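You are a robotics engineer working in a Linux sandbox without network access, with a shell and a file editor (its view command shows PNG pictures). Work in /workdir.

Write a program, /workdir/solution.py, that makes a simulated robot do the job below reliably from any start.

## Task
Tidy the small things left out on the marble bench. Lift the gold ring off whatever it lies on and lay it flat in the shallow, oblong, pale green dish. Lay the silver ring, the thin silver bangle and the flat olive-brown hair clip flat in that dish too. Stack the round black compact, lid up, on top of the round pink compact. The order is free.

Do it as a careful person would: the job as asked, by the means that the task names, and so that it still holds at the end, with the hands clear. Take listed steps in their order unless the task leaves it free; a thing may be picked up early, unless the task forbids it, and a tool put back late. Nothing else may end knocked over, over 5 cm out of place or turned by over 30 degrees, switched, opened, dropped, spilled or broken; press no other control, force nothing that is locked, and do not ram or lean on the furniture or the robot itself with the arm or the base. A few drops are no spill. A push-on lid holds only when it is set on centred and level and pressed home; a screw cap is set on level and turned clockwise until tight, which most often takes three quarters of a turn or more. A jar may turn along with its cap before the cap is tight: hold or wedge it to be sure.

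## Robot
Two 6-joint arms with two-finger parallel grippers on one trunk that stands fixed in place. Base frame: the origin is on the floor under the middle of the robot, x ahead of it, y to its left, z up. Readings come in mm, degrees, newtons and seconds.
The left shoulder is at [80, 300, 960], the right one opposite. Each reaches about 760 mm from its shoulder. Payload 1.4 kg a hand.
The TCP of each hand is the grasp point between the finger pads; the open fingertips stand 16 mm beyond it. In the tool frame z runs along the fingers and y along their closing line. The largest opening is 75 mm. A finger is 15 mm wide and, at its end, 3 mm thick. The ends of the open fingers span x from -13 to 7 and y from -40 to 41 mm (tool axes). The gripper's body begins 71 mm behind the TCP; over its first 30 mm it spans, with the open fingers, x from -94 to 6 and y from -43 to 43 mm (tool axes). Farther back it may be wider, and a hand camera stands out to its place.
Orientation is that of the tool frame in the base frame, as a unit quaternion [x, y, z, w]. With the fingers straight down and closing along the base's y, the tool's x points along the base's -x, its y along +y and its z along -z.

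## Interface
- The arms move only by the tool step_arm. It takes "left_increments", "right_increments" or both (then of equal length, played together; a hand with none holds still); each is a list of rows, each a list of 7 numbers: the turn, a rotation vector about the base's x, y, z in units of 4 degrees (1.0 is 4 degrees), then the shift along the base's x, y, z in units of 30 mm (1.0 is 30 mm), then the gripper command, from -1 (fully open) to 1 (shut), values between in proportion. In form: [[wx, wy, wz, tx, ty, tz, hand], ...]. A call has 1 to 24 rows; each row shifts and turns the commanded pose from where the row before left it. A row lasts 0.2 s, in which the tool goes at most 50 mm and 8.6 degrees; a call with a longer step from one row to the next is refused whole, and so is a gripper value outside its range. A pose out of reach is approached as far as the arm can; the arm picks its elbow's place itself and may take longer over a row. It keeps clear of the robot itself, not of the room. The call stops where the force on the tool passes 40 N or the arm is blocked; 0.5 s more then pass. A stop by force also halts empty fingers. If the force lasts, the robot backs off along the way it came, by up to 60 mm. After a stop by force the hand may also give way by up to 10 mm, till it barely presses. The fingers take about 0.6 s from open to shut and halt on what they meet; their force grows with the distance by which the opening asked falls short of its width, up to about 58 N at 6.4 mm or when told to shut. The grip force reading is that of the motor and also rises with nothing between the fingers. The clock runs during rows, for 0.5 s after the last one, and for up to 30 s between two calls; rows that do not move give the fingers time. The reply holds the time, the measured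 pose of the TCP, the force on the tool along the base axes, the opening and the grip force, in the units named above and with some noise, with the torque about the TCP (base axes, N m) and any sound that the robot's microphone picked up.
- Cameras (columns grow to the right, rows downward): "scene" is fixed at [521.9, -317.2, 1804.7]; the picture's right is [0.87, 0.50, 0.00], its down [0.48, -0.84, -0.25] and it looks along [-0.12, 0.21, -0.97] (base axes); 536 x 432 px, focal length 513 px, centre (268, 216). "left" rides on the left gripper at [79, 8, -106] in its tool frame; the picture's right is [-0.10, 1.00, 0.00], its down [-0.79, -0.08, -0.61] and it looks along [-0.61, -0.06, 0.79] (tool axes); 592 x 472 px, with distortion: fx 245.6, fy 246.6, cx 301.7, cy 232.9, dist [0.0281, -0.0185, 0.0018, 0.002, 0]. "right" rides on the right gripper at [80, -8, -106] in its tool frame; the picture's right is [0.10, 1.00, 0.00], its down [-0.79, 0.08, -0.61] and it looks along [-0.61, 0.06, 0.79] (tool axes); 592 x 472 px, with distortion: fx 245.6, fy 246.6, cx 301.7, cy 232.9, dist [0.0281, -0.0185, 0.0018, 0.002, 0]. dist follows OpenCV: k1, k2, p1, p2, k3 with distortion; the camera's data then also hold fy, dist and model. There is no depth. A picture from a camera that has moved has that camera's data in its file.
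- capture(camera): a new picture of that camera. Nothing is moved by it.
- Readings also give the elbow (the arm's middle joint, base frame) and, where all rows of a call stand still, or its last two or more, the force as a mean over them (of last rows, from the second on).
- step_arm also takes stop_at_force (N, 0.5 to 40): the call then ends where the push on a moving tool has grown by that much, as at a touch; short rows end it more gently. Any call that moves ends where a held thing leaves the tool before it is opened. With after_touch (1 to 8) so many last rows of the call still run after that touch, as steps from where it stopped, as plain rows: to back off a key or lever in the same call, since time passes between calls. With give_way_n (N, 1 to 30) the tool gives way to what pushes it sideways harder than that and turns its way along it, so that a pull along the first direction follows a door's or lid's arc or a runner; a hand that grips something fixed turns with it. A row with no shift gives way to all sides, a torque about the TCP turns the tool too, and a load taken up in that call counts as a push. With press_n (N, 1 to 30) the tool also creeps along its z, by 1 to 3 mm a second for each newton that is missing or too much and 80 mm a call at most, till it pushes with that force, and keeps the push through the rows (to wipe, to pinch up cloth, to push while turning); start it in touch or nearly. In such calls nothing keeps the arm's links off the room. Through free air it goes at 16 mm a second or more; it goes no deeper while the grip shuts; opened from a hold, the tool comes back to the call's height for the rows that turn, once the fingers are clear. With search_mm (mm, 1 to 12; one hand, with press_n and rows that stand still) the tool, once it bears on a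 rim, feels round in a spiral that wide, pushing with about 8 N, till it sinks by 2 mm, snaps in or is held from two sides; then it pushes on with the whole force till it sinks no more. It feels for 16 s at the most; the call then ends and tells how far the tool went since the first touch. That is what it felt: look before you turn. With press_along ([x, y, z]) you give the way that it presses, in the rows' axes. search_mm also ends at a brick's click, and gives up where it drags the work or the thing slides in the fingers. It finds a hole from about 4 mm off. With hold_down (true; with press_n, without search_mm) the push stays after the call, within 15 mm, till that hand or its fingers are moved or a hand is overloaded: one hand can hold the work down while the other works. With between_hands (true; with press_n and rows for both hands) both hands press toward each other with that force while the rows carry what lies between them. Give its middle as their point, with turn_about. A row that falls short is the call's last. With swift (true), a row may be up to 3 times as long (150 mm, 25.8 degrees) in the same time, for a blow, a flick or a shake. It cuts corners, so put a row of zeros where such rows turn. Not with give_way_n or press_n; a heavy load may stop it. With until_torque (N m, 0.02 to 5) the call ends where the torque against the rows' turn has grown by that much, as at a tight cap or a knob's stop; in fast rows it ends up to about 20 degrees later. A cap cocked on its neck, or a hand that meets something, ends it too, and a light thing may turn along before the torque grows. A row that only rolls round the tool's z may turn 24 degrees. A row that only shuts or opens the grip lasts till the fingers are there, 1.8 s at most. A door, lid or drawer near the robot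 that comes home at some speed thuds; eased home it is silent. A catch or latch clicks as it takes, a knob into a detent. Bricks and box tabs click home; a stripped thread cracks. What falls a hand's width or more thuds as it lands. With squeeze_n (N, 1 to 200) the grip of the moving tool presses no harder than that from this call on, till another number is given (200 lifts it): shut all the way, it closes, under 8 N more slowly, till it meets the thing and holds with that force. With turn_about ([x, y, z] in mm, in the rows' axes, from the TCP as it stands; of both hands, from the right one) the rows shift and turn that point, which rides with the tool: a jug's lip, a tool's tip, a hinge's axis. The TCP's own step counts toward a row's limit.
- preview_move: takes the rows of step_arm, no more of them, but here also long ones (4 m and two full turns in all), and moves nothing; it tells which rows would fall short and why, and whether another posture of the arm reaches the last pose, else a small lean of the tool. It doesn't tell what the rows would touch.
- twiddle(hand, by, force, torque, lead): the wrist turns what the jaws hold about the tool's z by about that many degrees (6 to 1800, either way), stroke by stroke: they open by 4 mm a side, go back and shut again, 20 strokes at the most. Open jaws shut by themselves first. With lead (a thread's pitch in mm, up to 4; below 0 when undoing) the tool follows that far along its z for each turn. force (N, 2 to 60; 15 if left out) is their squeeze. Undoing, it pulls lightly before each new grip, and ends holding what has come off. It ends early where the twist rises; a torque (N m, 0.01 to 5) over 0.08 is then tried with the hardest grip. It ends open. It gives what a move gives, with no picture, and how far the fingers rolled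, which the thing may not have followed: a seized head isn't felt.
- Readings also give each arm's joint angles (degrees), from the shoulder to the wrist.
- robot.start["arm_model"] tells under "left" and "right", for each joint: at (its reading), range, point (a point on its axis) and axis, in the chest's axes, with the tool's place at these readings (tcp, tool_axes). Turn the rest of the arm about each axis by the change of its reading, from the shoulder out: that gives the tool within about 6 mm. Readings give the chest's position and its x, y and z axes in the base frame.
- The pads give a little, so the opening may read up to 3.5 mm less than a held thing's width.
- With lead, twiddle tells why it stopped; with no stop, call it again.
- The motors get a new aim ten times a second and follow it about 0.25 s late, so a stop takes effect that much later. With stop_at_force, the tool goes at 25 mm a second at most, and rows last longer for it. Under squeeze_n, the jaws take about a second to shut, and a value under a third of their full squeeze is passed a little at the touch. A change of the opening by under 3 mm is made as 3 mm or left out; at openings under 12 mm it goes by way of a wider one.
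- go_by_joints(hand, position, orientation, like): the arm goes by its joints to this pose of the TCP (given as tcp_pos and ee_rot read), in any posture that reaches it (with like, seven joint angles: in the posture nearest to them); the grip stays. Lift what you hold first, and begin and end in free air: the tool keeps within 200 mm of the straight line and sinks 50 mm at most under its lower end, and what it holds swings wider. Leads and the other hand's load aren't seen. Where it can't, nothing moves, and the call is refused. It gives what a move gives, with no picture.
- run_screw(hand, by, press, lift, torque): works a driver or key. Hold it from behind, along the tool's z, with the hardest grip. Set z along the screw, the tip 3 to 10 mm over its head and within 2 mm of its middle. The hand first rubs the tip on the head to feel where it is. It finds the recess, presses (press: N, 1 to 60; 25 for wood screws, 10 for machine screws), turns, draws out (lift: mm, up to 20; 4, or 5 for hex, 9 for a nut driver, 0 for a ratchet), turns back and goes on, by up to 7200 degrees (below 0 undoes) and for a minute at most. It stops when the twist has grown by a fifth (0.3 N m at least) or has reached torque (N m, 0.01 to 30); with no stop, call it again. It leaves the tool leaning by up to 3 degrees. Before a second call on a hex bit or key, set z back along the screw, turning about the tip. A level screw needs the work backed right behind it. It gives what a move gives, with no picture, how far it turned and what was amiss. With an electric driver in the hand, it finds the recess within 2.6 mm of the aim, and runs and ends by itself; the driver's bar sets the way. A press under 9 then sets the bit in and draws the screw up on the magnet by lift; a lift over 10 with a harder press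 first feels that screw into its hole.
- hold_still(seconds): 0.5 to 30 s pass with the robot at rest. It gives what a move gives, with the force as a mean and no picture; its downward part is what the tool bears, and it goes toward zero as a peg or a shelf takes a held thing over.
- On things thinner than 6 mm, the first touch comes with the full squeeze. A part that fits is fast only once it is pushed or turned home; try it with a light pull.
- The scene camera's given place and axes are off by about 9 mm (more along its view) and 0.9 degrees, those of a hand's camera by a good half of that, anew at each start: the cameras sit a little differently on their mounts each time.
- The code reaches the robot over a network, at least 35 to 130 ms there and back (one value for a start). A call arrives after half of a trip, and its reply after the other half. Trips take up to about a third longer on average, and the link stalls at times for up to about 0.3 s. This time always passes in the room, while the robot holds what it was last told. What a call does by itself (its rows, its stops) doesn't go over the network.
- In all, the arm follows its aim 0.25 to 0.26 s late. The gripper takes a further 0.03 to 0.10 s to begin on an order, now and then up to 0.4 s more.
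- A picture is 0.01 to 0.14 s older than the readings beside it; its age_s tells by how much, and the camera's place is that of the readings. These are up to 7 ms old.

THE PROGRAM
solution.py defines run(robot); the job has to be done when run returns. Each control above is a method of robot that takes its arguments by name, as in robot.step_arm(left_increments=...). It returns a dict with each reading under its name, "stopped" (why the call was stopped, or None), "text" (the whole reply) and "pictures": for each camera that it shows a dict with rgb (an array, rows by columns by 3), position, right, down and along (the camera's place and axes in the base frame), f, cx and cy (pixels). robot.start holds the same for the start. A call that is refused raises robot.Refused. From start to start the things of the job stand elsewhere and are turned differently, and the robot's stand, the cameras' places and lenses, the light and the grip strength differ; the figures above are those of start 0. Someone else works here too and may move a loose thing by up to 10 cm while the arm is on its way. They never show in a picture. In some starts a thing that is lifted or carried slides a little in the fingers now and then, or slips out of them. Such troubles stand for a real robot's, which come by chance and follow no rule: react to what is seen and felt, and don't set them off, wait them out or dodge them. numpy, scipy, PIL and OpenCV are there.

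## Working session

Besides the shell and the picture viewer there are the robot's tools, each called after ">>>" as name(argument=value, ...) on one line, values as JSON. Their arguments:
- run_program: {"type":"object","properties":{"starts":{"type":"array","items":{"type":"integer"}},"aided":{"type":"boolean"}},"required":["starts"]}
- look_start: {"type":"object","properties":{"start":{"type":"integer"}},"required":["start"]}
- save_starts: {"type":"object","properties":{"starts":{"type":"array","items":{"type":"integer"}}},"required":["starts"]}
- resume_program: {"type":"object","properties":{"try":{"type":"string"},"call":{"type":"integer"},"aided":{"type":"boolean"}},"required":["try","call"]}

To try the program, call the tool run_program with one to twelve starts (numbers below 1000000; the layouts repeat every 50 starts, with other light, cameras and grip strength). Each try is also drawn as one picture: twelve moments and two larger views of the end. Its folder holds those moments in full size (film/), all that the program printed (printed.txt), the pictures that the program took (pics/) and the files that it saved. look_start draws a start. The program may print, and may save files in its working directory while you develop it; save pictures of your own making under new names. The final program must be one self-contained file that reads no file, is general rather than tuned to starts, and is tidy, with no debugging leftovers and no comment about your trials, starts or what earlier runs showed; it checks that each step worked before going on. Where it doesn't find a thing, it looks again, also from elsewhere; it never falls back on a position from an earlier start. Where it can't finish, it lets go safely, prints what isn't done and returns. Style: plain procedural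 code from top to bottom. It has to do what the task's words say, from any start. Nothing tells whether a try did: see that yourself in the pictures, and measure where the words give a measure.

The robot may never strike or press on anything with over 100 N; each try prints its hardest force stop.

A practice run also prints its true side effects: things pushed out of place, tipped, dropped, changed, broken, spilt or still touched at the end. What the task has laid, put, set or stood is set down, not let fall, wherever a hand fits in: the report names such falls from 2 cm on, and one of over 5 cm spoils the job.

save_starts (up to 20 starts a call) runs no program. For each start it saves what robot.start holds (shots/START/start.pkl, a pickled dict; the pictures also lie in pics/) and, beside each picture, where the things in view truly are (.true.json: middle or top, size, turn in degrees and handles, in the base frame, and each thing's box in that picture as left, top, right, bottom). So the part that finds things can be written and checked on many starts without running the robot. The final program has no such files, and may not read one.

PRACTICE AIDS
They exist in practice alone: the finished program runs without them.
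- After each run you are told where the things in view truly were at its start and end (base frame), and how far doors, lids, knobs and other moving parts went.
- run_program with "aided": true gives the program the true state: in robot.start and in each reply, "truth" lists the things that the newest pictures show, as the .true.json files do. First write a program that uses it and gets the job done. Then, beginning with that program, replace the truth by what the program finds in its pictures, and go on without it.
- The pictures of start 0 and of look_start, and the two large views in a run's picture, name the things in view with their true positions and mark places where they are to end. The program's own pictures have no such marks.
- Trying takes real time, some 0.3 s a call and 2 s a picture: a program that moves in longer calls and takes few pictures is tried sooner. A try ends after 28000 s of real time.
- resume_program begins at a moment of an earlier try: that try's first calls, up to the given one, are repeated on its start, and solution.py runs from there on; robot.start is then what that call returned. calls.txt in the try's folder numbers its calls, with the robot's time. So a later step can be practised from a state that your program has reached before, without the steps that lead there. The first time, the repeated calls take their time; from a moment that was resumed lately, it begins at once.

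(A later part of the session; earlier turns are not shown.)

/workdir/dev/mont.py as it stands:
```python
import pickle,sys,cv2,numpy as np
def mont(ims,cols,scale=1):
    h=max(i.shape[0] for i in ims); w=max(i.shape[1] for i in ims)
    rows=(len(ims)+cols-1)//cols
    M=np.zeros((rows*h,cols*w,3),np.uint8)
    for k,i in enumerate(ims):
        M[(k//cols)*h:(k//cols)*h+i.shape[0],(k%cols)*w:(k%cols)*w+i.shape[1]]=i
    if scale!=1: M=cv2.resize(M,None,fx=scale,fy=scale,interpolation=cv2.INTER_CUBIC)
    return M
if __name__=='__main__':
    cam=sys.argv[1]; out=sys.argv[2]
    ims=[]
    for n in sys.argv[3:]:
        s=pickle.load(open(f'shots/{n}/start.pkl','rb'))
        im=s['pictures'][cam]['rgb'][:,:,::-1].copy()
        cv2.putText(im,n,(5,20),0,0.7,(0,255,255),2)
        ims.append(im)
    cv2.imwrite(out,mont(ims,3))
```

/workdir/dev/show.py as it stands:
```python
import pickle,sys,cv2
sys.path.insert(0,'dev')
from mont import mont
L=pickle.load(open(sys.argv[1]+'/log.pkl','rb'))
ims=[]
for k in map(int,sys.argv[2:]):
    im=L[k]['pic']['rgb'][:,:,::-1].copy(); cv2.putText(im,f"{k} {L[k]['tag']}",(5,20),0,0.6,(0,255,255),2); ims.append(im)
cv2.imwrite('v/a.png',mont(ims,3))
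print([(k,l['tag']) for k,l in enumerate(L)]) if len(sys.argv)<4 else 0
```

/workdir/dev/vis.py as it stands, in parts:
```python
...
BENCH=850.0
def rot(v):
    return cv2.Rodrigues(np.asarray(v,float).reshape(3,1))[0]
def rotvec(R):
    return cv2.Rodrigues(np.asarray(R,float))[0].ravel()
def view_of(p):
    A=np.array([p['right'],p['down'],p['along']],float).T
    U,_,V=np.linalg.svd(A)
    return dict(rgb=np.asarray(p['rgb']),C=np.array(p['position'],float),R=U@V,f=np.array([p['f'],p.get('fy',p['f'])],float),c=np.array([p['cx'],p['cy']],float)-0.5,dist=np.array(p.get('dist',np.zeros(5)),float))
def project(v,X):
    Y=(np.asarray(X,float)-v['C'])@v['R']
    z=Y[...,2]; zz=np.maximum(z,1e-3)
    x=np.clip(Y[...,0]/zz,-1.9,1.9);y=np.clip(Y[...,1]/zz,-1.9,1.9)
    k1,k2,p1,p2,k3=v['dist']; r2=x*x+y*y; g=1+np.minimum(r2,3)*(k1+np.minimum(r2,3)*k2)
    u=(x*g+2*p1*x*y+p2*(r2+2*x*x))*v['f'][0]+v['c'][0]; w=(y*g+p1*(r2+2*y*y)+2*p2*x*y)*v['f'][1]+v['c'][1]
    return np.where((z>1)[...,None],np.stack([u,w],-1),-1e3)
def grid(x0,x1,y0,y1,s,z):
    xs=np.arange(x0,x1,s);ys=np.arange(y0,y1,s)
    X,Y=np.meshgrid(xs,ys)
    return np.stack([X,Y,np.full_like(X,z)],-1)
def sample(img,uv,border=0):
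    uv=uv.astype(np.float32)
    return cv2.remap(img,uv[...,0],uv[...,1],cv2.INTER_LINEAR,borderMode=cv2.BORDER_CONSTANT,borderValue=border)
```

View /workdir/v/a.png

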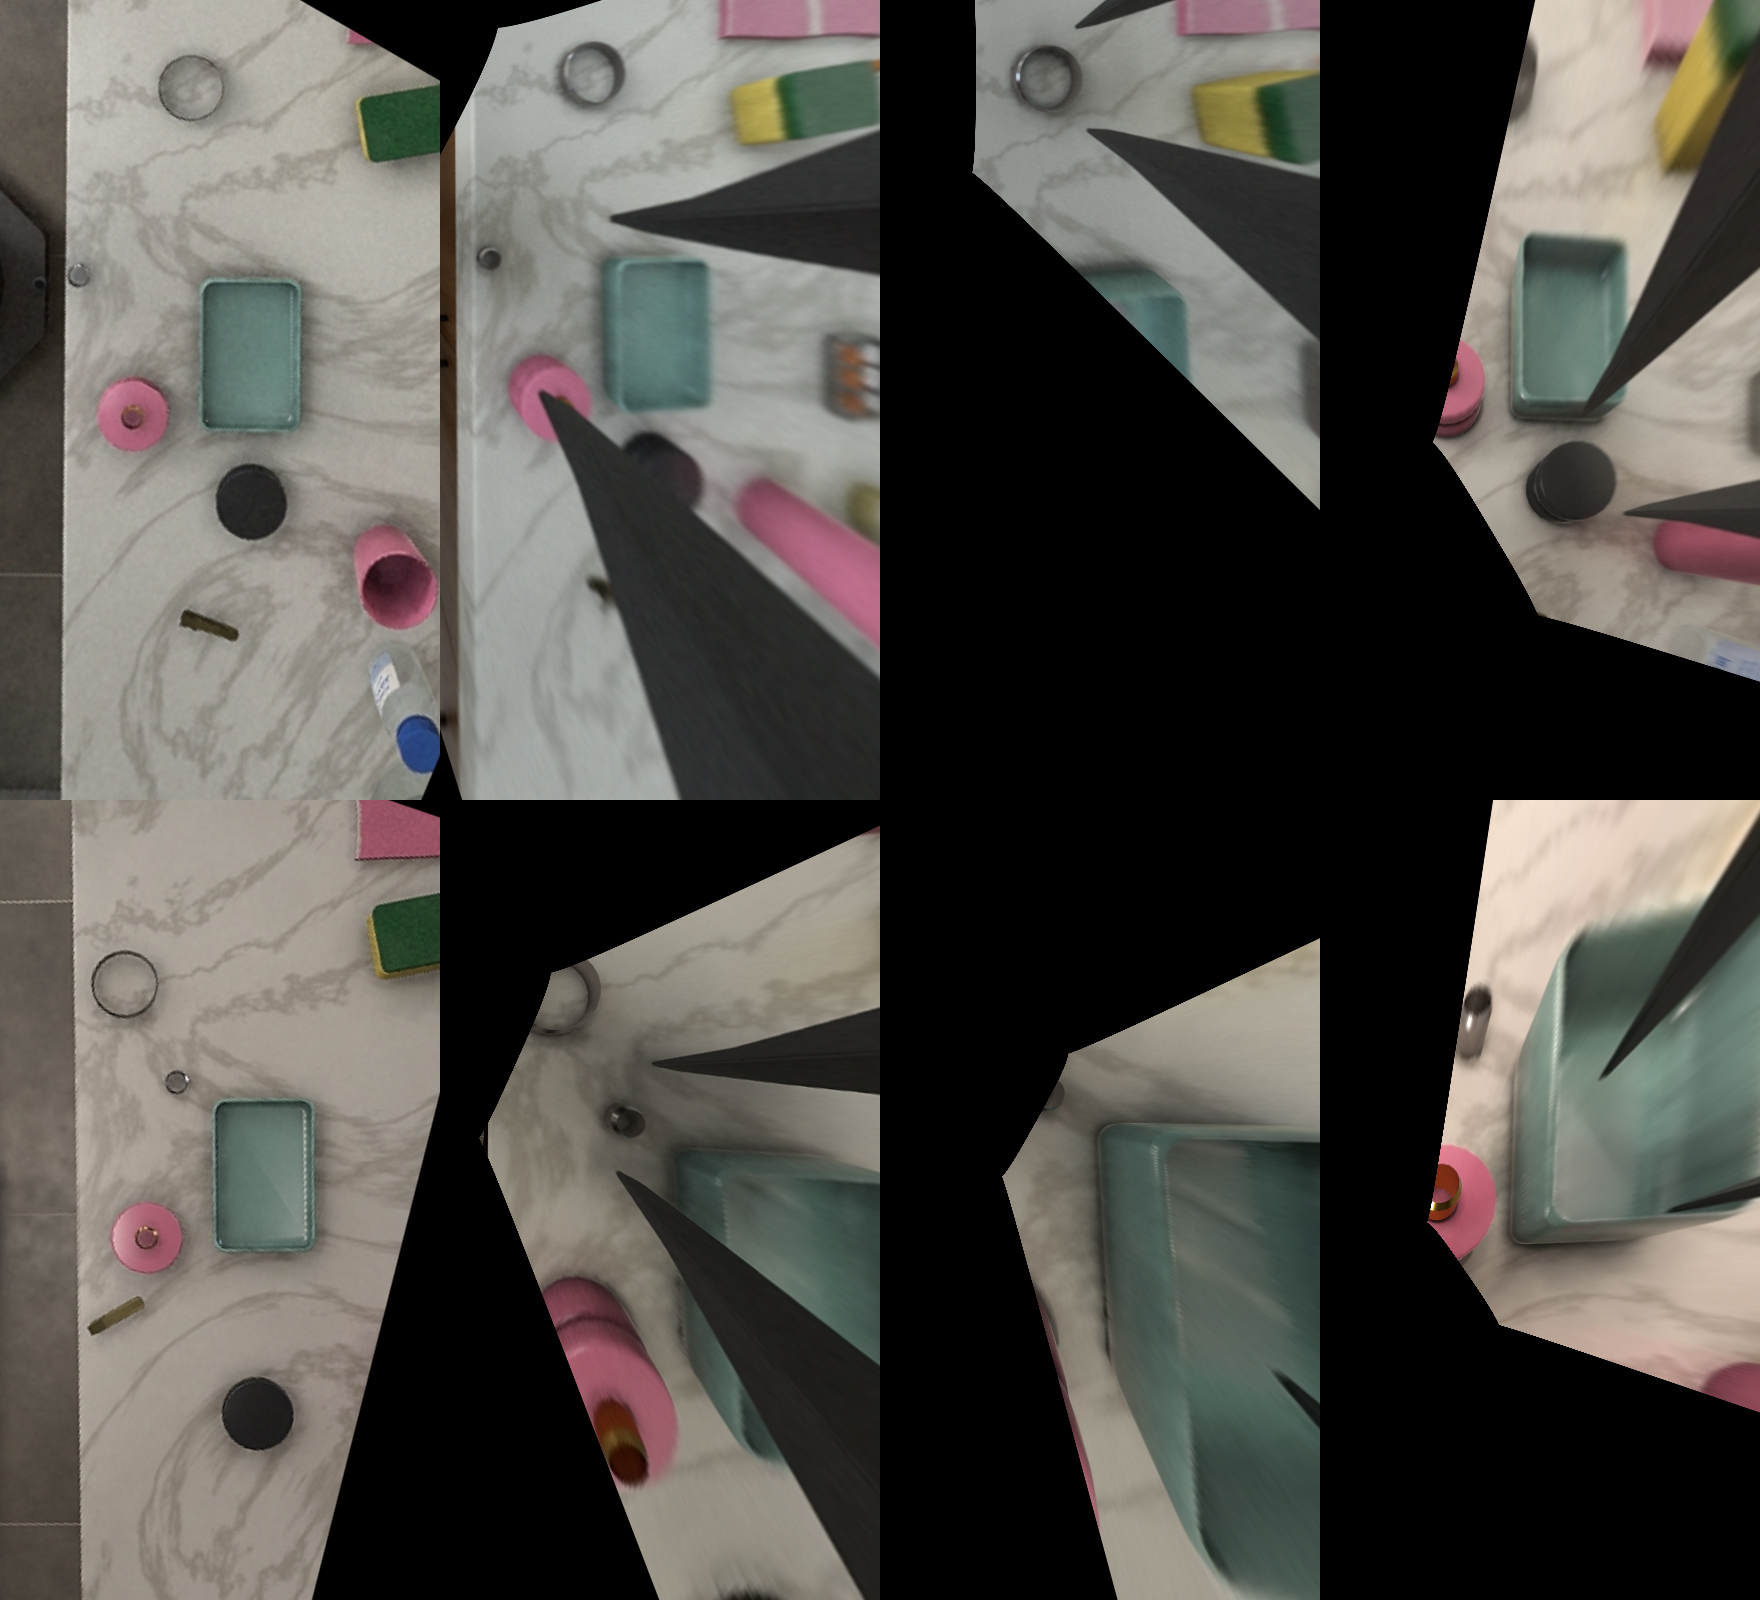

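```bash
cd /workdir; cat >> dev/vis.py <<'E'

def blur(a,s):
    return cv2.GaussianBlur(a,(0,0),s,borderType=cv2.BORDER_REPLICATE)
def disc(n):
    return cv2.getStructuringElement(cv2.MORPH_ELLIPSE,(2*n+1,2*n+1))
def tones(rgb,s=0.7):
    L=np.log(blur(rgb.astype(np.float32),s)+4)
    return np.dstack([L.mean(2),L[...,0]-L[...,1],(L[...,0]+L[...,1])/2-L[...,2]])
def marble(T,valid):
    """mask of marble-coloured pixels and the marble's tone"""
    s=T[valid][::7]
    s=s[(np.hypot(s[:,1]-0.03,s[:,2]-0.07)<0.2)]
    if len(s)<30: return np.zeros(valid.shape,bool),np.zeros(3)
    m=np.median(s[s[:,0]>np.percentile(s[:,0],80)-0.3],0)
    d=T-m.astype(np.float32)
    ok=valid&(np.abs(d[...,1])<0.075)&(d[...,2]>-0.09)&(d[...,2]<0.17)&(d[...,0]>-0.62)
    return ok,m
def bandpass(L,w,s1,s2):
    a=blur(L*w,s1)/(blur(w,s1)+1e-4); b=blur(L*w,s2)/(blur(w,s2)+1e-4)
    return (a-b)*w
MS=1.5
def make_map(v):
    G=grid(250,900,-560,560,MS,BENCH); uv=project(v,G)
    h,w=v['rgb'].shape[:2]
    valid=(uv[...,0]>1)&(uv[...,0]<w-2)&(uv[...,1]>1)&(uv[...,1]<h-2)
    T=sample(tones(v['rgb'],0.4),uv)
    ok,m=marble(np.dstack([T[...,0],blur(T[...,1],1.5),blur(T[...,2],1.5)]),valid&(G[...,0]>450))
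    d=blur(T,1.2)-m.astype(np.float32)
    ok=valid&(np.abs(d[...,1])<0.075)&(d[...,2]>-0.09)&(d[...,2]<0.17)&(d[...,0]>-0.45)
    ok=cv2.morphologyEx(ok.astype(np.uint8),cv2.MORPH_OPEN,disc(3))
    n,lab,st,_=cv2.connectedComponentsWithStats(ok)
    ok=(lab==1+np.argmax(st[1:,4])).astype(np.uint8)
    ok=cv2.erode(ok,disc(3))
    return dict(G=G,L=T[...,0],ok=ok,T=T,tone=m,valid=valid)
def hand_planes(v):
    if 'T' not in v:
        v['T']=tones(v['rgb'],0.9)
        valid=np.zeros(v['T'].shape[:2],bool); valid[2:330,2:-2]=True
        T=np.dstack([v['T'][...,0],blur(v['T'][...,1],1.5),blur(v['T'][...,2],1.5)])
        ok,m=marble(T,valid)
        ok=cv2.morphologyEx(ok.astype(np.uint8),cv2.MORPH_CLOSE,disc(1))
        v['ok']=cv2.erode(ok,disc(4)).astype(np.float32); v['tone']=m
    return v['T'],v['ok']
def window(M,v,step,reach):
    foot=v['C'][:2]+v['R'][:2,2]/np.linalg.norm(v['R'][:2,2])*reach*0.45
    i0=np.clip(((foot-reach-M['G'][0,0,:2])/MS).astype(int),0,None); i1=((foot+reach-M['G'][0,0,:2])/MS).astype(int)
    sl=(slice(i0[1],i1[1],step),slice(i0[0],i1[0],step))
    L=M['L'] if step==1 else blur(M['L'],0.45*step)
    return M['G'][sl],L[sl],M['ok'][sl].astype(np.float32)
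def overlay(v,G,Lm,okm,s1,s2,step):
    T,ok=hand_planes(v); uv=project(v,G)
    D=G-v['C']; d=np.linalg.norm(D,axis=-1); h=v['C'][2]-BENCH
    w=((sample(ok,uv)>0.99)*okm).astype(np.float32)
    px=d*d/max(h,10)/v['f'][0]
    w*=px<5*s1
    Lh=sample(T[...,0],uv)
    q=MS*step
    return bandpass(Lh,w,s1/q*1.15,s2/q),bandpass(Lm,w,s1/q,s2/q),w/(1+(px/(1.5*s1))**2),D
def align(M,v,levels=((3,5.0,20,6),(2,3.0,12,5),(1,1.7,8,4)),prior=None):
    v=dict(v); hand_planes(v); C0,R0=v['C'].copy(),v['R'].copy()
    reach=np.clip(2.2*(v['C'][2]-BENCH)+50,170,380)
    P=np.diag(1/np.array([15,15,15,.08,.08,.08])**2) if prior is None else prior
    for step,s1,s2,its in levels:
        G,Lm,okm=window(M,v,step,reach); q=MS*step
        for it in range(its):
            A,B,w,D=overlay(v,G,Lm,okm,s1,s2,step)
            inner=cv2.erode((w>0).astype(np.uint8),disc(1))>0
            if inner.sum()*q*q<1500: return v,0,np.zeros((6,6))
            wi=w[inner]
            sa=np.sqrt(np.average(np.minimum(A[inner]**2,.01),weights=wi)); sb=np.sqrt(np.average(np.minimum(B[inner]**2,.01),weights=wi))
            A=A/sa;B=B/sb; S=(A+B)/2
            gy,gx=np.gradient(S,q); gx=gx[inner];gy=gy[inner]; Di=D[inner]; r=(A-B)[inner]
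            n=np.stack([gx,gy,-(gx*Di[:,0]+gy*Di[:,1])/Di[:,2]],1)
            Jm=np.hstack([n,np.cross(Di,n)])
            loc=blur(((A-B)**2*inner).astype(np.float32),2*s1/q)/(blur(inner.astype(np.float32),2*s1/q)+1e-4)
            sig2=np.median(loc[inner])+1e-3
            ww=wi/(1+loc[inner]/(3*sig2))**2
            k=q*q/(8*np.pi*s1*s1)/sig2
            H=(Jm*ww[:,None]).T@Jm*k
            x=np.r_[v['C']-C0,rotvec(v['R']@R0.T)]
            dx=np.linalg.solve(H+P,(Jm*ww[:,None]).T@r*k-P@x)*1.3
            v['C']=v['C']+dx[:3]; v['R']=rot(dx[3:])@v['R']
            if np.abs(dx[:3]).max()<0.03*s1 and np.abs(dx[3:]).max()<3e-4*s1: break
    a=np.clip(A[inner],-2.5,2.5);b=np.clip(B[inner],-2.5,2.5)
    return v,np.sum(wi*a*b)/np.sqrt(np.sum(wi*a*a)*np.sum(wi*b*b)),H
def search(M,v,span=6):
    hand_planes(v); reach=np.clip(2.0*(v['C'][2]-BENCH)+50,170,340); step=3; q=MS*step; m=9
    G,Lm,okm=window(M,v,step,reach); B=np.clip(bandpass(Lm,okm,3.5/q,14/q),-.06,.06)
    Bp=cv2.copyMakeBorder(B,m,m,m,m,cv2.BORDER_CONSTANT); 
    T,ok=hand_planes(v); L=blur(T[...,0],1.5)
    fw=v['R'][:,2]*[1,1,0]; fw/=np.linalg.norm(fw); side=np.cross([0,0,1],fw)
    mid=v['C']+fw*0.9*(v['C'][2]-BENCH); mid[2]=BENCH
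    out=[]; angs=np.radians(np.arange(-span,span+.1,3))
    for a in angs:
      for b in angs:
        for c in angs:
          for dz in (-10,0,10):
            u=dict(v,R=rot(side*a+fw*b+np.array([0,0,c]))@v['R'],C=v['C']+[0,0,dz])
            ray=u['R']@v['R'].T@(mid-v['C']); u['C']=u['C']+(mid-(u['C']+ray*(BENCH-u['C'][2])/ray[2]))
            uv=project(u,G); d2=((G-u['C'])**2).sum(-1)
            w=((sample(ok,uv)>0.99)&(d2/(u['C'][2]-BENCH)/v['f'][0]<7)).astype(np.float32)
            A=np.clip(bandpass(sample(L,uv),w,3.5/q,14/q),-.06,.06)
            cc=cv2.matchTemplate(Bp,A,cv2.TM_CCORR)/np.sqrt((cv2.matchTemplate(Bp*Bp,w,cv2.TM_CCORR)+.02)*((A*A).sum()+.02))
            j,i=np.unravel_index(cc.argmax(),cc.shape)
            u['C']=u['C']+[(i-m)*q,(j-m)*q,0]; out.append((cc.max(),u))
    out.sort(key=lambda t:-t[0])
    return out
E
cat > dev/r1.py <<'E'
import sys,pickle,time; sys.path.insert(0,'dev')
from vis import *; from mont import mont
np.set_printoptions(precision=1,suppress=True,linewidth=200)
for run in sys.argv[1:]:
  L=pickle.load(open(run+'/log.pkl','rb'))
  M=make_map(view_of(L[0]['pic'])); res=[]
  cv2.imwrite('v/m.png',np.clip((M['L']-M['tone'][0])*400+180,0,255)*M['ok'])
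  for k,l in enumerate(L):
    if l['cam']=='scene' or ' g' in l['tag']: continue
    v=view_of(l['pic']); t=time.time()
    o=search(M,v); t1=time.time()
    u,sc,H=max((align(M,c[1]) for c in o[:3]),key=lambda x:x[1])
    sd=np.sqrt(np.diag(np.linalg.inv(H+1e-6*np.eye(6))))
    res.append((k,u['C'],u['R'],sc,H))
    print(k,l['cam'][0],l['tag'],'%.2f %.2f'%(o[0][0],sc),u['C']-v['C'],np.degrees(rotvec(u['R']@v['R'].T)),'sd',sd[:3].max().round(2),np.degrees(sd[3:]).max().round(2),'%.1f %.1f'%(t1-t,time.time()-t1))
  pickle.dump(res,open(run+'/reg.pkl','wb'))
E
python3 dev/r1.py runs/004_start0 runs/004_start4
```

```text
1 r silver 130 0.67 0.90 [20.4 15.5 -2.2] [-0.3 -2.9  0.7] sd 0.46 0.07 1.1 0.3
2 r silver 80 0.63 0.88 [20.3 16.2 -1. ] [-0.3 -2.8  0.7] sd 0.41 0.07 1.1 0.3
3 r silver 50 0.64 0.88 [20.3 16.7 -1.7] [-0.4 -2.8  0.8] sd 0.47 0.1 1.0 0.2
4 r silver 30 0.63 0.88 [20.6 16.5 -1.1] [-0.4 -2.7  0.7] sd 0.52 0.12 0.9 0.2
8 r silver up 0.68 0.90 [20.8 15.9 -1.7] [-0.3 -2.8  0.8] sd 0.45 0.07 1.1 0.3
9 r bangle 130 0.68 0.92 [22.7  8.7 -2.3] [-1.1 -2.3  1. ] sd 0.41 0.08 1.1 0.2
10 r bangle 80 0.67 0.92 [22.5  9.7 -1.8] [-1.2 -2.3  1. ] sd 0.33 0.08 1.1 0.2
11 r bangle 50 0.67 0.91 [22.2 10.5 -2. ] [-1.2 -2.2  1. ] sd 0.34 0.09 1.0 0.2
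12 r bangle 30 0.65 0.91 [22.6 10.5 -1.6] [-1.2 -2.2  1. ] sd 0.33 0.09 0.9 0.2
13 r bangle up 0.69 0.92 [22.8  8.2 -2.7] [-1.1 -2.2  0.9] sd 0.38 0.08 1.0 0.2
14 r pink 130 0.65 0.88 [17.6 20.3 -1.8] [ 0.1 -2.7  0.7] sd 0.42 0.06 1.2 0.4
15 r pink 80 0.58 0.88 [18.1 20.8 -1.9] [ 0.2 -2.8  0.8] sd 0.37 0.05 1.2 0.3
16 r pink 50 0.49 0.87 [17.6 21.2 -2.7] [ 0.1 -2.7  0.9] sd 0.37 0.06 1.1 0.3
17 r pink 30 0.46 0.86 [17.9 21.3 -2.6] [ 0.2 -2.8  0.8] sd 0.43 0.08 1.0 0.3
18 r pink up 0.65 0.88 [18.  20.5 -2.9] [ 0.2 -2.8  0.8] sd 0.42 0.06 1.2 0.4
19 r dish 130 0.64 0.91 [19.  18.6 -1.8] [-0.4 -2.8  0.8] sd 0.3 0.06 1.5 0.3
20 r dish 80 0.61 0.90 [19.4 18.6 -2.1] [-0.4 -2.8  0.8] sd 0.3 0.06 1.5 0.3
21 r dish 50 0.59 0.90 [18.4 18.9 -2.5] [-0.5 -2.6  0.9] sd 0.29 0.06 1.3 0.3
22 r dish 30 0.56 0.91 [19.1 19.5 -2.9] [-0.5 -2.7  0.9] sd 0.3 0.07 1.0 0.2
24 r dish up 0.63 0.91 [19.4 17.9 -2.6] [-0.4 -2.8  0.8] sd 0.29 0.06 1.5 0.3
25 l clip 130 0.68 0.90 [ 4.2 10.   4.9] [ 0.3 -1.5  0.5] sd 0.35 0.06 1.5 0.4
26 l clip 80 0.66 0.90 [ 4.8 10.8  4.1] [ 0.1 -1.5  0.4] sd 0.34 0.07 1.4 0.4
27 l clip 50 0.64 0.90 [ 5.1 10.8  3.1] [ 0.2 -1.5  0.4] sd 0.36 0.07 1.2 0.4
28 l clip 30 0.61 0.88 [ 5.4 10.2  3.3] [ 0.1 -1.5  0.3] sd 0.39 0.09 1.1 0.3
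32 l clip up 0.71 0.90 [4.6 9.9 4.5] [ 0.1 -1.4  0.3] sd 0.34 0.06 1.4 0.4
33 l black 130 0.64 0.89 [ 5.2 10.1  3.4] [-0.  -1.5  0.3] sd 0.32 0.06 1.5 0.3
34 l black 80 0.59 0.88 [ 5.  10.5  2.9] [-0.1 -1.4  0.2] sd 0.28 0.06 1.5 0.3
35 l black 50 0.55 0.90 [ 5.2 10.3  2.1] [-0.1 -1.4  0.2] sd 0.28 0.06 1.2 0.3
36 l black 30 0.57 0.90 [ 5.6 10.2  1.8] [-0.1 -1.4  0.2] sd 0.31 0.07 1.0 0.2
37 l black up 0.63 0.89 [5.  9.  2.4] [-0.  -1.4  0.1] sd 0.29 0.05 1.4 0.4
38 l pink 130 0.68 0.90 [5.3 7.9 2.4] [-0.4 -1.3  0.3] sd 0.37 0.07 1.3 0.3
39 l pink 80 0.66 0.89 [6.  8.7 2. ] [-0.4 -1.3  0.3] sd 0.34 0.06 1.3 0.4
40 l pink 50 0.57 0.90 [6.5 8.8 1.1] [-0.4 -1.3  0.3] sd 0.32 0.06 1.3 0.3
41 l pink 30 0.58 0.90 [6.6 8.7 1.2] [-0.4 -1.3  0.2] sd 0.33 0.07 1.2 0.3
42 l pink up 0.66 0.91 [5.3 8.1 2.2] [-0.3 -1.3  0.3] sd 0.36 0.07 1.3 0.3
43 l dish 130 0.68 0.89 [4.8 8.1 1.3] [-0.2 -1.4 -0. ] sd 0.41 0.06 1.4 0.5
44 l dish 80 0.71 0.88 [5.4 8.8 0.8] [-0.2 -1.4 -0. ] sd 0.39 0.07 1.2 0.4
45 l dish 50 0.69 0.88 [4.8 8.5 0.6] [-0.2 -1.3  0.1] sd 0.37 0.08 0.9 0.3
46 l dish 30 0.65 0.87 [5.6 8.3 1. ] [-0.2 -1.3  0. ] sd 0.49 0.11 0.8 0.2
48 l dish up 0.69 0.89 [5.2 7.8 0.9] [-0.2 -1.3  0. ] sd 0.39 0.06 1.3 0.4
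1 r silver 130 0.68 0.89 [ 30.3 -13.7 -11.1] [-2.1  2.8 -1.3] sd 0.29 0.06 1.4 0.4
2 r silver 80 0.61 0.90 [ 30.3 -14.8 -11.7] [-2.   2.9 -1.3] sd 0.25 0.06 1.4 0.3
3 r silver 50 0.64 0.92 [ 30.6 -15.3 -12.7] [-2.   2.8 -1.3] sd 0.3 0.08 1.0 0.2
4 r silver 30 0.66 0.89 [ 30.3 -15.2 -13.2] [-2.   2.9 -1.3] sd 0.33 0.1 0.8 0.2
8 r silver up 0.67 0.87 [ 30.  -14.5 -11.9] [-2.1  2.9 -1.2] sd 0.28 0.06 1.4 0.3
9 r bangle 130 0.67 0.77 [ 28.1 -12.5 -10.7] [-1.4  3.2 -0.9] sd 0.38 0.06 1.3 0.4
10 r bangle 80 0.68 0.79 [ 28.6 -13.1 -10.4] [-1.4  3.1 -0.9] sd 0.32 0.06 1.3 0.3
11 r bangle 50 0.64 0.82 [ 28.5 -12.7 -11.1] [-1.4  3.2 -0.9] sd 0.32 0.06 1.1 0.2
12 r bangle 30 0.62 0.80 [ 28.5 -12.9 -11.1] [-1.3  3.1 -1. ] sd 0.36 0.08 1.0 0.2
13 r bangle up 0.66 0.76 [ 28.1 -12.9 -10.6] [-1.4  3.2 -0.9] sd 0.38 0.07 1.2 0.3
14 r pink 130 0.60 0.84 [ 33.6 -12.5 -12.8] [-2.9  2.1 -1.3] sd 0.4 0.07 1.2 0.3
15 r pink 80 0.49 0.80 [ 33.6 -13.4 -13.7] [-2.9  2.2 -1.2] sd 0.41 0.07 1.2 0.3
16 r pink 50 0.41 0.78 [ 34.3 -14.4 -14.7] [-2.9  2.2 -1.2] sd 0.45 0.09 1.0 0.3
17 r pink 30 0.47 0.79 [ 36.7 -15.6 -18. ] [-2.4  2.  -1. ] sd 0.74 0.23 0.8 0.2
18 r pink up 0.55 0.82 [ 33.3 -12.8 -14.2] [-3.   2.2 -1.1] sd 0.42 0.07 1.2 0.4
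19 r dish 130 0.63 0.93 [ 34.  -11.6 -12. ] [-2.1  2.9 -1. ] sd 0.47 0.08 1.2 0.3
20 r dish 80 0.58 0.91 [ 34.3 -11.7 -13.1] [-2.1  3.  -1. ] sd 0.32 0.09 0.9 0.3
21 r dish 50 0.65 0.90 [ 34.6 -11.9 -14.1] [-2.   3.  -0.8] sd 0.39 0.18 0.6 0.2
22 r dish 30 0.70 0.89 [ 33.7 -12.2 -14.3] [-2.   2.9 -1. ] sd 0.49 0.25 0.6 0.1
24 r dish up 0.62 0.92 [ 34.  -12.3 -13.3] [-2.1  3.  -1.1] sd 0.4 0.08 1.2 0.3
25 l clip 130 0.68 0.84 [38.1  1.2 -0.8] [ 1.1  2.3 -0. ] sd 0.41 0.07 1.2 0.3
26 l clip 80 0.67 0.82 [38.   1.3 -0.6] [1.1 2.4 0. ] sd 0.37 0.07 1.2 0.3
27 l clip 50 0.65 0.81 [38.1  1.6 -0.7] [1.1 2.5 0. ] sd 0.37 0.08 1.1 0.3
28 l clip 30 0.68 0.78 [38.   1.5 -0.5] [1.2 2.5 0.1] sd 0.4 0.09 1.0 0.3
32 l clip up 0.69 0.85 [38.3  0.2 -1.5] [ 1.1  2.4 -0.1] sd 0.42 0.07 1.3 0.4
33 l black 130 0.57 0.93 [36.5 -1.6 -1.6] [ 0.3  2.7 -0.3] sd 0.45 0.11 1.3 0.5
34 l black 80 0.58 0.92 [36.9 -1.5 -1.3] [ 0.2  2.8 -0.3] sd 0.44 0.1 1.2 0.3
35 l black 50 0.59 0.92 [36.7 -2.  -2. ] [ 0.3  2.8 -0.3] sd 0.47 0.12 0.9 0.3
36 l black 30 0.59 0.90 [36.3 -1.5 -2.1] [ 0.3  2.9 -0.4] sd 0.55 0.17 0.7 0.2
37 l black up 0.58 0.93 [36.8 -2.  -2.8] [ 0.2  2.8 -0.2] sd 0.44 0.1 1.3 0.4
38 l pink 130 0.69 0.82 [37.7  0.5 -1.6] [ 1.4  2.2 -0.1] sd 0.36 0.07 1.3 0.3
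39 l pink 80 0.65 0.79 [38.2  0.8 -1.5] [ 1.4  2.2 -0.1] sd 0.34 0.07 1.2 0.3
40 l pink 50 0.64 0.77 [38.7  1.1 -1.7] [ 1.5  2.3 -0.1] sd 0.31 0.07 1.1 0.3
41 l pink 30 0.54 0.71 [39.1  1.2 -2.3] [ 1.6  2.5 -0. ] sd 0.38 0.09 0.9 0.2
42 l pink up 0.66 0.81 [38.   0.  -2.4] [ 1.5  2.3 -0.1] sd 0.36 0.07 1.3 0.3
43 l dish 130 0.67 0.93 [37.2 -1.1 -2.4] [ 1.4  2.5 -0.5] sd 0.38 0.07 1.2 0.3
44 l dish 80 0.65 0.91 [37.9 -0.8 -2.4] [ 1.4  2.6 -0.4] sd 0.36 0.09 0.9 0.2
45 l dish 50 0.61 0.88 [ 33.1   0.6 -11.1] [ 2.4  4.3 -0.2] sd 0.64 0.19 0.6 0.1
46 l dish 30 0.57 0.86 [38.1 -2.5 -0.6] [ 1.7  2.6 -0. ] sd 0.84 0.26 0.5 0.1
48 l dish up 0.63 0.93 [37.7 -0.9 -3.2] [ 1.4  2.6 -0.4] sd 0.35 0.08 1.2 0.3[ WARN:0@0.084] global loadsave.cpp:1063 imwrite_ Unsupported depth image for selected encoder is fallbacked to CV_8U.
```

```bash
cd /workdir
cat > solution.py <<'E'
import pickle, numpy as np
from scipy.spatial.transform import Rotation as Ro
def ori(head,pitch):
    return Ro.from_euler('z',head,degrees=True).as_matrix()@Ro.from_euler('y',-pitch,degrees=True).as_matrix()@np.diag([-1.,1,-1])
def run(robot):
    out=open('out.txt','w')
    log=[]; S=dict(robot.start); cmd={}; grip={'left':-1,'right':-1}
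    for h in grip: cmd[h]=(np.array(S[h+'_tcp_pos']),Ro.from_quat(S[h+'_ee_rot']).as_matrix())
    def go(h,p,R,g=None,step=25,**kw):
        p0,R0=cmd[h]; d=np.array(p)-p0; w=Ro.from_matrix(R@R0.T).as_rotvec(degrees=True)
        if g is not None: grip[h]=g
        n=int(max(1,np.ceil(np.linalg.norm(d)/step),np.ceil(np.linalg.norm(w)/6)))
        rows=[[*(w/n/4),*(d/n/30),grip[h]]]*n
        while rows:
            r=robot.step_arm(**{h+'_increments':[[float(x) for x in q] for q in rows[:24]]},**kw); rows=rows[24:]
            S.update({k:v for k,v in r.items() if k!='pictures'})
            if r['stopped'] or 'out of reach' in r['text']: print('!!',r['stopped'],[l for l in r['text'].split('\n') if 'reach' in l],file=out)
        cmd[h]=(np.array(p,float),R)
        Rm=Ro.from_quat(S[h+'_ee_rot']).as_matrix()
        print(h[0],np.round(p),'at',S[h+'_tcp_pos'],np.round(Ro.from_matrix(Rm@R.T).as_rotvec(degrees=True),1),S[h+'_force'],file=out)
    def cap(c,tag):
        r=robot.capture(camera=c)
        log.append(dict(tag=tag,cam=c,pic=r['pictures'][c],S={k:v for k,v in S.items() if k not in('truth','pictures')}))
    park={'left':(np.array([250,430,1000.]),ori(30,20)),'right':(np.array([250,-430,1000.]),ori(-30,20))}
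    for h in grip:
        p,R=cmd[h]; go(h,[p[0],p[1],max(p[2],980)],R); go(h,*park[h])
    cap('scene','park')
    h='right'
    for x,y,pitch in ((470,-240,10),(500,-240,25),(620,-240,40)):
        R=ori(7,pitch)
        go(h,[x,y,980],R,g=-1); cap(h,f'high {pitch}')
        go(h,[x,y,900],R,g=0.2); cap(h,f'low {pitch}')
        if pitch!=25:
          for z in range(885,835,-4): go(h,[x,y,z],R)
        else:
          go(h,[x,y,830],R,step=3,stop_at_force=6)
          for i in range(3): go(h,[x,y,830],R)
        cap(h,f'touch {pitch}')
        c=cmd[h][0]
        for i in range(1,8): go(h,c+[0,0,4*i],R)
        go(h,c+[0,0,100],R)
        print(file=out)
    go(h,[470,-60,960],ori(0,25),g=-1)
    for y,z in ((60,1000),(0,985)):
      go('left',[440,y+60,z+30],ori(-80,35)); cap('left','side')
    go('left',[400,120,1030],ori(-80,35),g=1); cap('left','side')
    go('left',[400,120,1000],ori(-80,20),g=1); cap('left','side')
    go('left',[440,60,1000],ori(-80,20),g=1); cap('left','side')
    pickle.dump(log,open('log.pkl','wb'))
E
```

```text
(no output)
```

>>> run_program(starts=[15])

```text
start 15: the program ran to its end; ended at 78 s after 85 calls; force stops 0; side effects: none; picture: runs/005_start15/film.png
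truly, at the start (base frame, mm): gold ring middle [450.0, 30.0, 871.0], turned -90.0 degrees; jewellery dish top [565.0, -30.0, 854.0], turned -90.0 degrees; silver ring middle [399.0, -127.0, 853.0], turned -91.0 degrees; bangle middle [535.0, -257.0, 854.0], turned 5.0 degrees; hair clip middle [465.0, 250.0, 854.0], turned 90.0 degrees; powder compact middle [543.0, 234.0, 855.0], turned 45.0 degrees; powder compact middle [450.0, 30.0, 855.0], turned -90.0 degrees; compact lid middle [450.0, 30.0, 865.0], turned to -0.0 degrees (shut 0.0, open 115.0); hair clip jaw middle [465.0, 253.0, 857.0], turned to -0.0 degrees (shut 0.0, open 28.0); compact lid middle [543.0, 234.0, 865.0], turned to -0.0 degrees (shut 0.0, open 115.0); jewellery dish middle [565.0, -30.0, 858.0], turned -90.0 degrees
truly, at the end (base frame, mm): gold ring middle [450.0, 30.0, 871.0], turned -90.0 degrees; jewellery dish top [565.0, -30.0, 854.0], turned -90.0 degrees; silver ring middle [399.0, -127.0, 853.0], turned -91.0 degrees; bangle middle [535.0, -257.0, 854.0], turned 5.0 degrees; hair clip middle [465.0, 250.0, 854.0], turned 90.0 degrees; powder compact middle [543.0, 234.0, 855.0], turned 45.0 degrees; powder compact middle [450.0, 30.0, 855.0], turned -90.0 degrees; compact lid middle [450.0, 30.0, 865.0], turned to -0.0 degrees (shut 0.0, open 115.0); jewellery dish middle [565.0, -30.0, 858.0], turned -90.0 degrees; hair clip jaw middle [465.0, 253.0, 857.0], turned to -0.0 degrees (shut 0.0, open 28.0); compact lid middle [543.0, 234.0, 865.0], turned to -0.0 degrees (shut 0.0, open 115.0); mixing cup middle [700.0, 170.0, 885.0], turned -90.0 degrees; sponge middle [720.0, -260.0, 866.0]; travel bottle cap middle [710.0, 280.0, 968.0], turned -80.0 degrees; vitamin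 caplet middle [793.0, 5.0, 857.0], turned -90.0 degrees; travel bottle middle [710.0, 280.0, 911.0], turned -80.0 degrees
truly, parts that move: compact lid turns from 0 (shut) to 115 (open) degrees: -0 at the start, -0 to -0 on the way, -0 at the end; hair clip jaw turns from 0 (shut) to 28 (open) degrees: -0 at the start, -0 to -0 on the way, -0 at the end; compact lid turns from 0 (shut) to 115 (open) degrees: -0 at the start, -0 to -0 on the way, -0 at the end; Sunday lid turns from 0 (shut) to 120 (open) degrees: -0 at the start, -0 to -0 on the way, -0 at the end; compact lid turns from 0 (shut) to 115 (open) degrees: -0 at the start, -0 to -0 on the way, -0 at the end
```

```bash
cd /workdir; sed -n 5,95p runs/005_start15/out.txt | cut -c1-110 | sed 's/  */ /g'; python3 dev/show.py runs/005_start15 3 6 9 10 12 14
```

```text
r [ 470 -240 980] at [468.4, -241.0, 981.4] [-0.2 -0.4 -0.5] [-9.4, -1.9, -4.0]
r [ 470 -240 900] at [470.6, -240.4, 901.8] [-0.1 -0.2 -0.3] [3.4, 0.9, 1.4]
r [ 470 -240 885] at [471.3, -240.0, 890.6] [ 0. -0.6 -0.3] [1.1, -0.8, 1.6]
r [ 470 -240 881] at [470.9, -240.0, 885.6] [ 0. -0.6 -0.3] [0.4, -0.2, 1.4]
r [ 470 -240 877] at [470.7, -239.9, 881.6] [ 0. -0.6 -0.3] [0.1, -0.4, 1.4]
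r [ 470 -240 873] at [470.7, -240.0, 877.9] [ 0. -0.6 -0.3] [-0.6, -0.8, 0.7]
r [ 470 -240 869] at [470.7, -239.9, 874.1] [ 0. -0.6 -0.3] [0.6, 1.0, 1.0]
r [ 470 -240 865] at [471.2, -240.6, 869.9] [ 0. -0.6 -0.3] [3.5, 0.4, 2.2]
r [ 470 -240 861] at [470.9, -239.6, 866.7] [ 0. -0.6 -0.3] [-1.0, -0.1, 4.6]
r [ 470 -240 857] at [471.2, -240.5, 866.7] [ 0. -0.6 -0.3] [1.4, 0.3, 6.0]
r [ 470 -240 853] at [471.1, -240.0, 866.8] [ 0. -0.8 -0.3] [7.8, 0.8, 7.3]
r [ 470 -240 849] at [471.2, -240.1, 866.3] [ 0. -0.9 -0.3] [4.9, 0.1, 9.8]
r [ 470 -240 845] at [471.2, -240.3, 866.3] [ 0.1 -1.1 -0.3] [5.7, 0.6, 10.2]
r [ 470 -240 841] at [471.3, -240.1, 865.7] [ 0.1 -1.3 -0.3] [1.0, 0.3, 11.7]
r [ 470 -240 837] at [471.3, -240.1, 865.5] [ 0.1 -1.3 -0.3] [3.1, 0.2, 12.7]
r [ 470. -240. 841.] at [471.1, -240.0, 865.7] [ 0.1 -1.4 -0.3] [-1.6, -1.0, 11.7]
r [ 470. -240. 845.] at [471.1, -240.1, 866.0] [ 0.1 -1.4 -0.3] [-0.7, -0.4, 8.8]
r [ 470. -240. 849.] at [471.0, -239.8, 866.2] [ 0.1 -1.4 -0.3] [-4.8, -1.1, 5.8]
r [ 470. -240. 853.] at [471.1, -239.6, 866.5] [ 0.1 -1.4 -0.3] [-5.8, -0.5, 4.1]
r [ 470. -240. 857.] at [471.1, -240.1, 866.7] [ 0.1 -1.4 -0.3] [-7.4, -0.4, 0.7]
r [ 470. -240. 861.] at [470.0, -240.2, 867.1] [ 0.1 -1. -0.3] [-6.8, -0.9, 0.5]
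r [ 470. -240. 865.] at [469.4, -240.3, 869.1] [-0.1 -0.7 -0.3] [-6.0, -1.1, 0.4]
r [ 470. -240. 937.] at [467.2, -240.6, 928.8] [-0.2 1.1 -0.2] [-0.3, 0.1, -2.4]

r [ 500 -240 980] at [499.1, -238.8, 973.6] [0. 0.9 0.1] [-1.6, 0.1, -1.6]
r [ 500 -240 900] at [501.3, -238.0, 906.6] [ 0.1 -0.7 0.1] [2.8, 0.2, 2.6]
!! stopped in row 14 (right hand): the force on the tool changed by as much as was asked; the commanded pose n
r [ 500 -240 830] at [501.4, -239.0, 876.1] [ 0.2 -0.8 -0. ] [-4.2, -0.5, -0.3]
r [ 500 -240 830] at [501.4, -238.9, 876.2] [ 0.2 -0.8 -0. ] [-0.2, 1.5, 0.3]
r [ 500 -240 830] at [501.4, -238.9, 876.2] [ 0.2 -0.8 -0. ] [-0.7, -0.7, 0.4]
r [ 500 -240 830] at [501.4, -238.9, 876.2] [ 0.2 -0.8 -0. ] [0.1, 0.5, 0.3]
r [ 500. -240. 834.] at [501.2, -238.8, 876.5] [ 0.2 -0.8 -0. ] [0.4, -0.1, -0.8]
r [ 500. -240. 838.] at [495.9, -239.1, 876.5] [-0.1 0.6 0. ] [-2.7, -0.4, -2.5]
r [ 500. -240. 842.] at [496.6, -239.4, 879.3] [ 0.1 0.7 -0. ] [-0.6, 0.7, -2.7]
r [ 500. -240. 846.] at [496.7, -239.3, 882.7] [0. 0.9 0.1] [0.4, 0.5, -3.5]
r [ 500. -240. 850.] at [497.1, -239.2, 887.1] [-0.1 0.8 -0.1] [-0.9, 0.4, -2.2]
r [ 500. -240. 854.] at [496.6, -239.6, 890.6] [-0.1 0.8 -0.1] [1.0, -0.3, -2.5]
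r [ 500. -240. 858.] at [497.1, -239.1, 894.7] [0. 0.8 0.1] [2.8, 0.9, -2.4]
r [ 500. -240. 930.] at [497.3, -239.5, 966.2] [-0.1 0.9 -0.1] [-2.6, 0.1, -3.0]

r [ 620 -240 980] at [617.8, -238.4, 1029.3] [-0. -0.6 -0.1] [-11.9, -0.1, -4.6]
r [ 620 -240 900] at [619.2, -238.8, 938.5] [-0.2 0.5 -0.2] [2.8, 1.1, 0.5]
r [ 620 -240 885] at [618.5, -239.2, 924.0] [-0.2 0.5 -0.2] [7.0, 1.6, 1.6]
r [ 620 -240 881] at [618.8, -239.4, 922.0] [-0.2 0.4 -0.2] [4.2, 0.2, 0.7]
r [ 620 -240 877] at [618.3, -239.2, 918.0] [-0.2 0.5 -0.2] [5.0, 1.5, 0.7]
r [ 620 -240 873] at [618.9, -239.2, 915.9] [-0.2 0.2 -0.2] [8.5, 1.1, 0.7]
r [ 620 -240 869] at [618.5, -239.1, 911.9] [-0.1 0.2 -0.3] [4.6, 0.9, 1.6]
r [ 620 -240 865] at [619.7, -239.3, 911.2] [-0.1 -0.1 -0.3] [2.8, 0.0, 1.7]
r [ 620 -240 861] at [618.3, -239.3, 906.1] [-0.1 0. -0.3] [3.0, -0.3, 0.4]
r [ 620 -240 857] at [619.9, -239.0, 905.9] [-0.1 -0.4 -0.3] [5.3, -0.2, 1.9]
r [ 620 -240 853] at [619.2, -239.3, 901.7] [-0.1 -0.4 -0.3] [0.9, 0.5, 1.2]
r [ 620 -240 849] at [618.9, -239.0, 898.6] [-0.1 -0.4 -0.2] [1.2, 0.3, 1.5]
r [ 620 -240 845] at [619.9, -239.4, 897.8] [-0.1 -0.8 -0.3] [-1.9, -0.1, 2.1]
r [ 620 -240 841] at [620.0, -239.1, 894.4] [-0.1 -0.8 -0.3] [-0.9, 0.6, 1.0]
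r [ 620 -240 837] at [620.2, -238.8, 889.6] [-0.1 -0.8 -0.2] [0.1, -0.2, 1.3]
r [ 620. -240. 841.] at [619.5, -239.2, 888.9] [-0.1 -0.7 -0.3] [-1.3, -0.1, -0.9]
r [ 620. -240. 845.] at [617.5, -238.7, 888.2] [-0.1 -0.1 -0.2] [-10.4, -0.8, -1.9]
r [ 620. -240. 849.] at [617.7, -239.2, 890.3] [-0.1 -0.1 -0.3] [-3.8, -0.6, -1.7]
r [ 620. -240. 853.] at [618.3, -238.9, 893.9] [-0.1 -0.1 -0.2] [-3.2, -1.1, -0.1]
r [ 620. -240. 857.] at [617.7, -239.2, 895.6] [-0.1 0.3 -0.3] [-0.4, -0.3, -2.0]
r [ 620. -240. 861.] at [618.4, -239.3, 899.3] [-0.1 0.3 -0.3] [-1.8, -1.2, -0.6]
r [ 620. -240. 865.] at [617.0, -239.6, 899.9] [-0.2 0.6 -0.2] [-0.8, 0.8, -2.7]
r [ 620. -240. 937.] at [619.1, -239.5, 975.5] [-0.1 0.3 -0.3] [-5.5, 0.1, -3.2]

r [470 -60 960] at [469.0, -60.3, 1006.7] [ 0.4 -0.2 0.3] [-8.6, -6.8, -4.9]
l [ 440 120 1030] at [436.9, 123.4, 1031.9] [ 0.4 -0.6 1.1] [-6.4, 2.5, -3.0]
l [ 440 60 1015] at [434.3, 63.2, 1018.0] [-0.1 -0.1 0.3] [-4.8, 2.3, -3.2]
l [ 400 120 1030] at [400.9, 119.2, 1029.3] [ 0.3 -0.5 0.5] [7.3, -2.5, 2.7]
l [ 400 120 1000] at [397.3, 122.0, 1003.2] [-0.5 -0.8 0. ] [-5.0, 2.4, -1.7]
!! None ['left hand out of reach, approached as far as the arm can: row 3 (row 3: the arm would meet the other
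l [ 440 60 1000] at [433.7, 65.4, 1004.0] [-0.6 -0.8 0. ] [-7.7, 4.4, -3.9]
```

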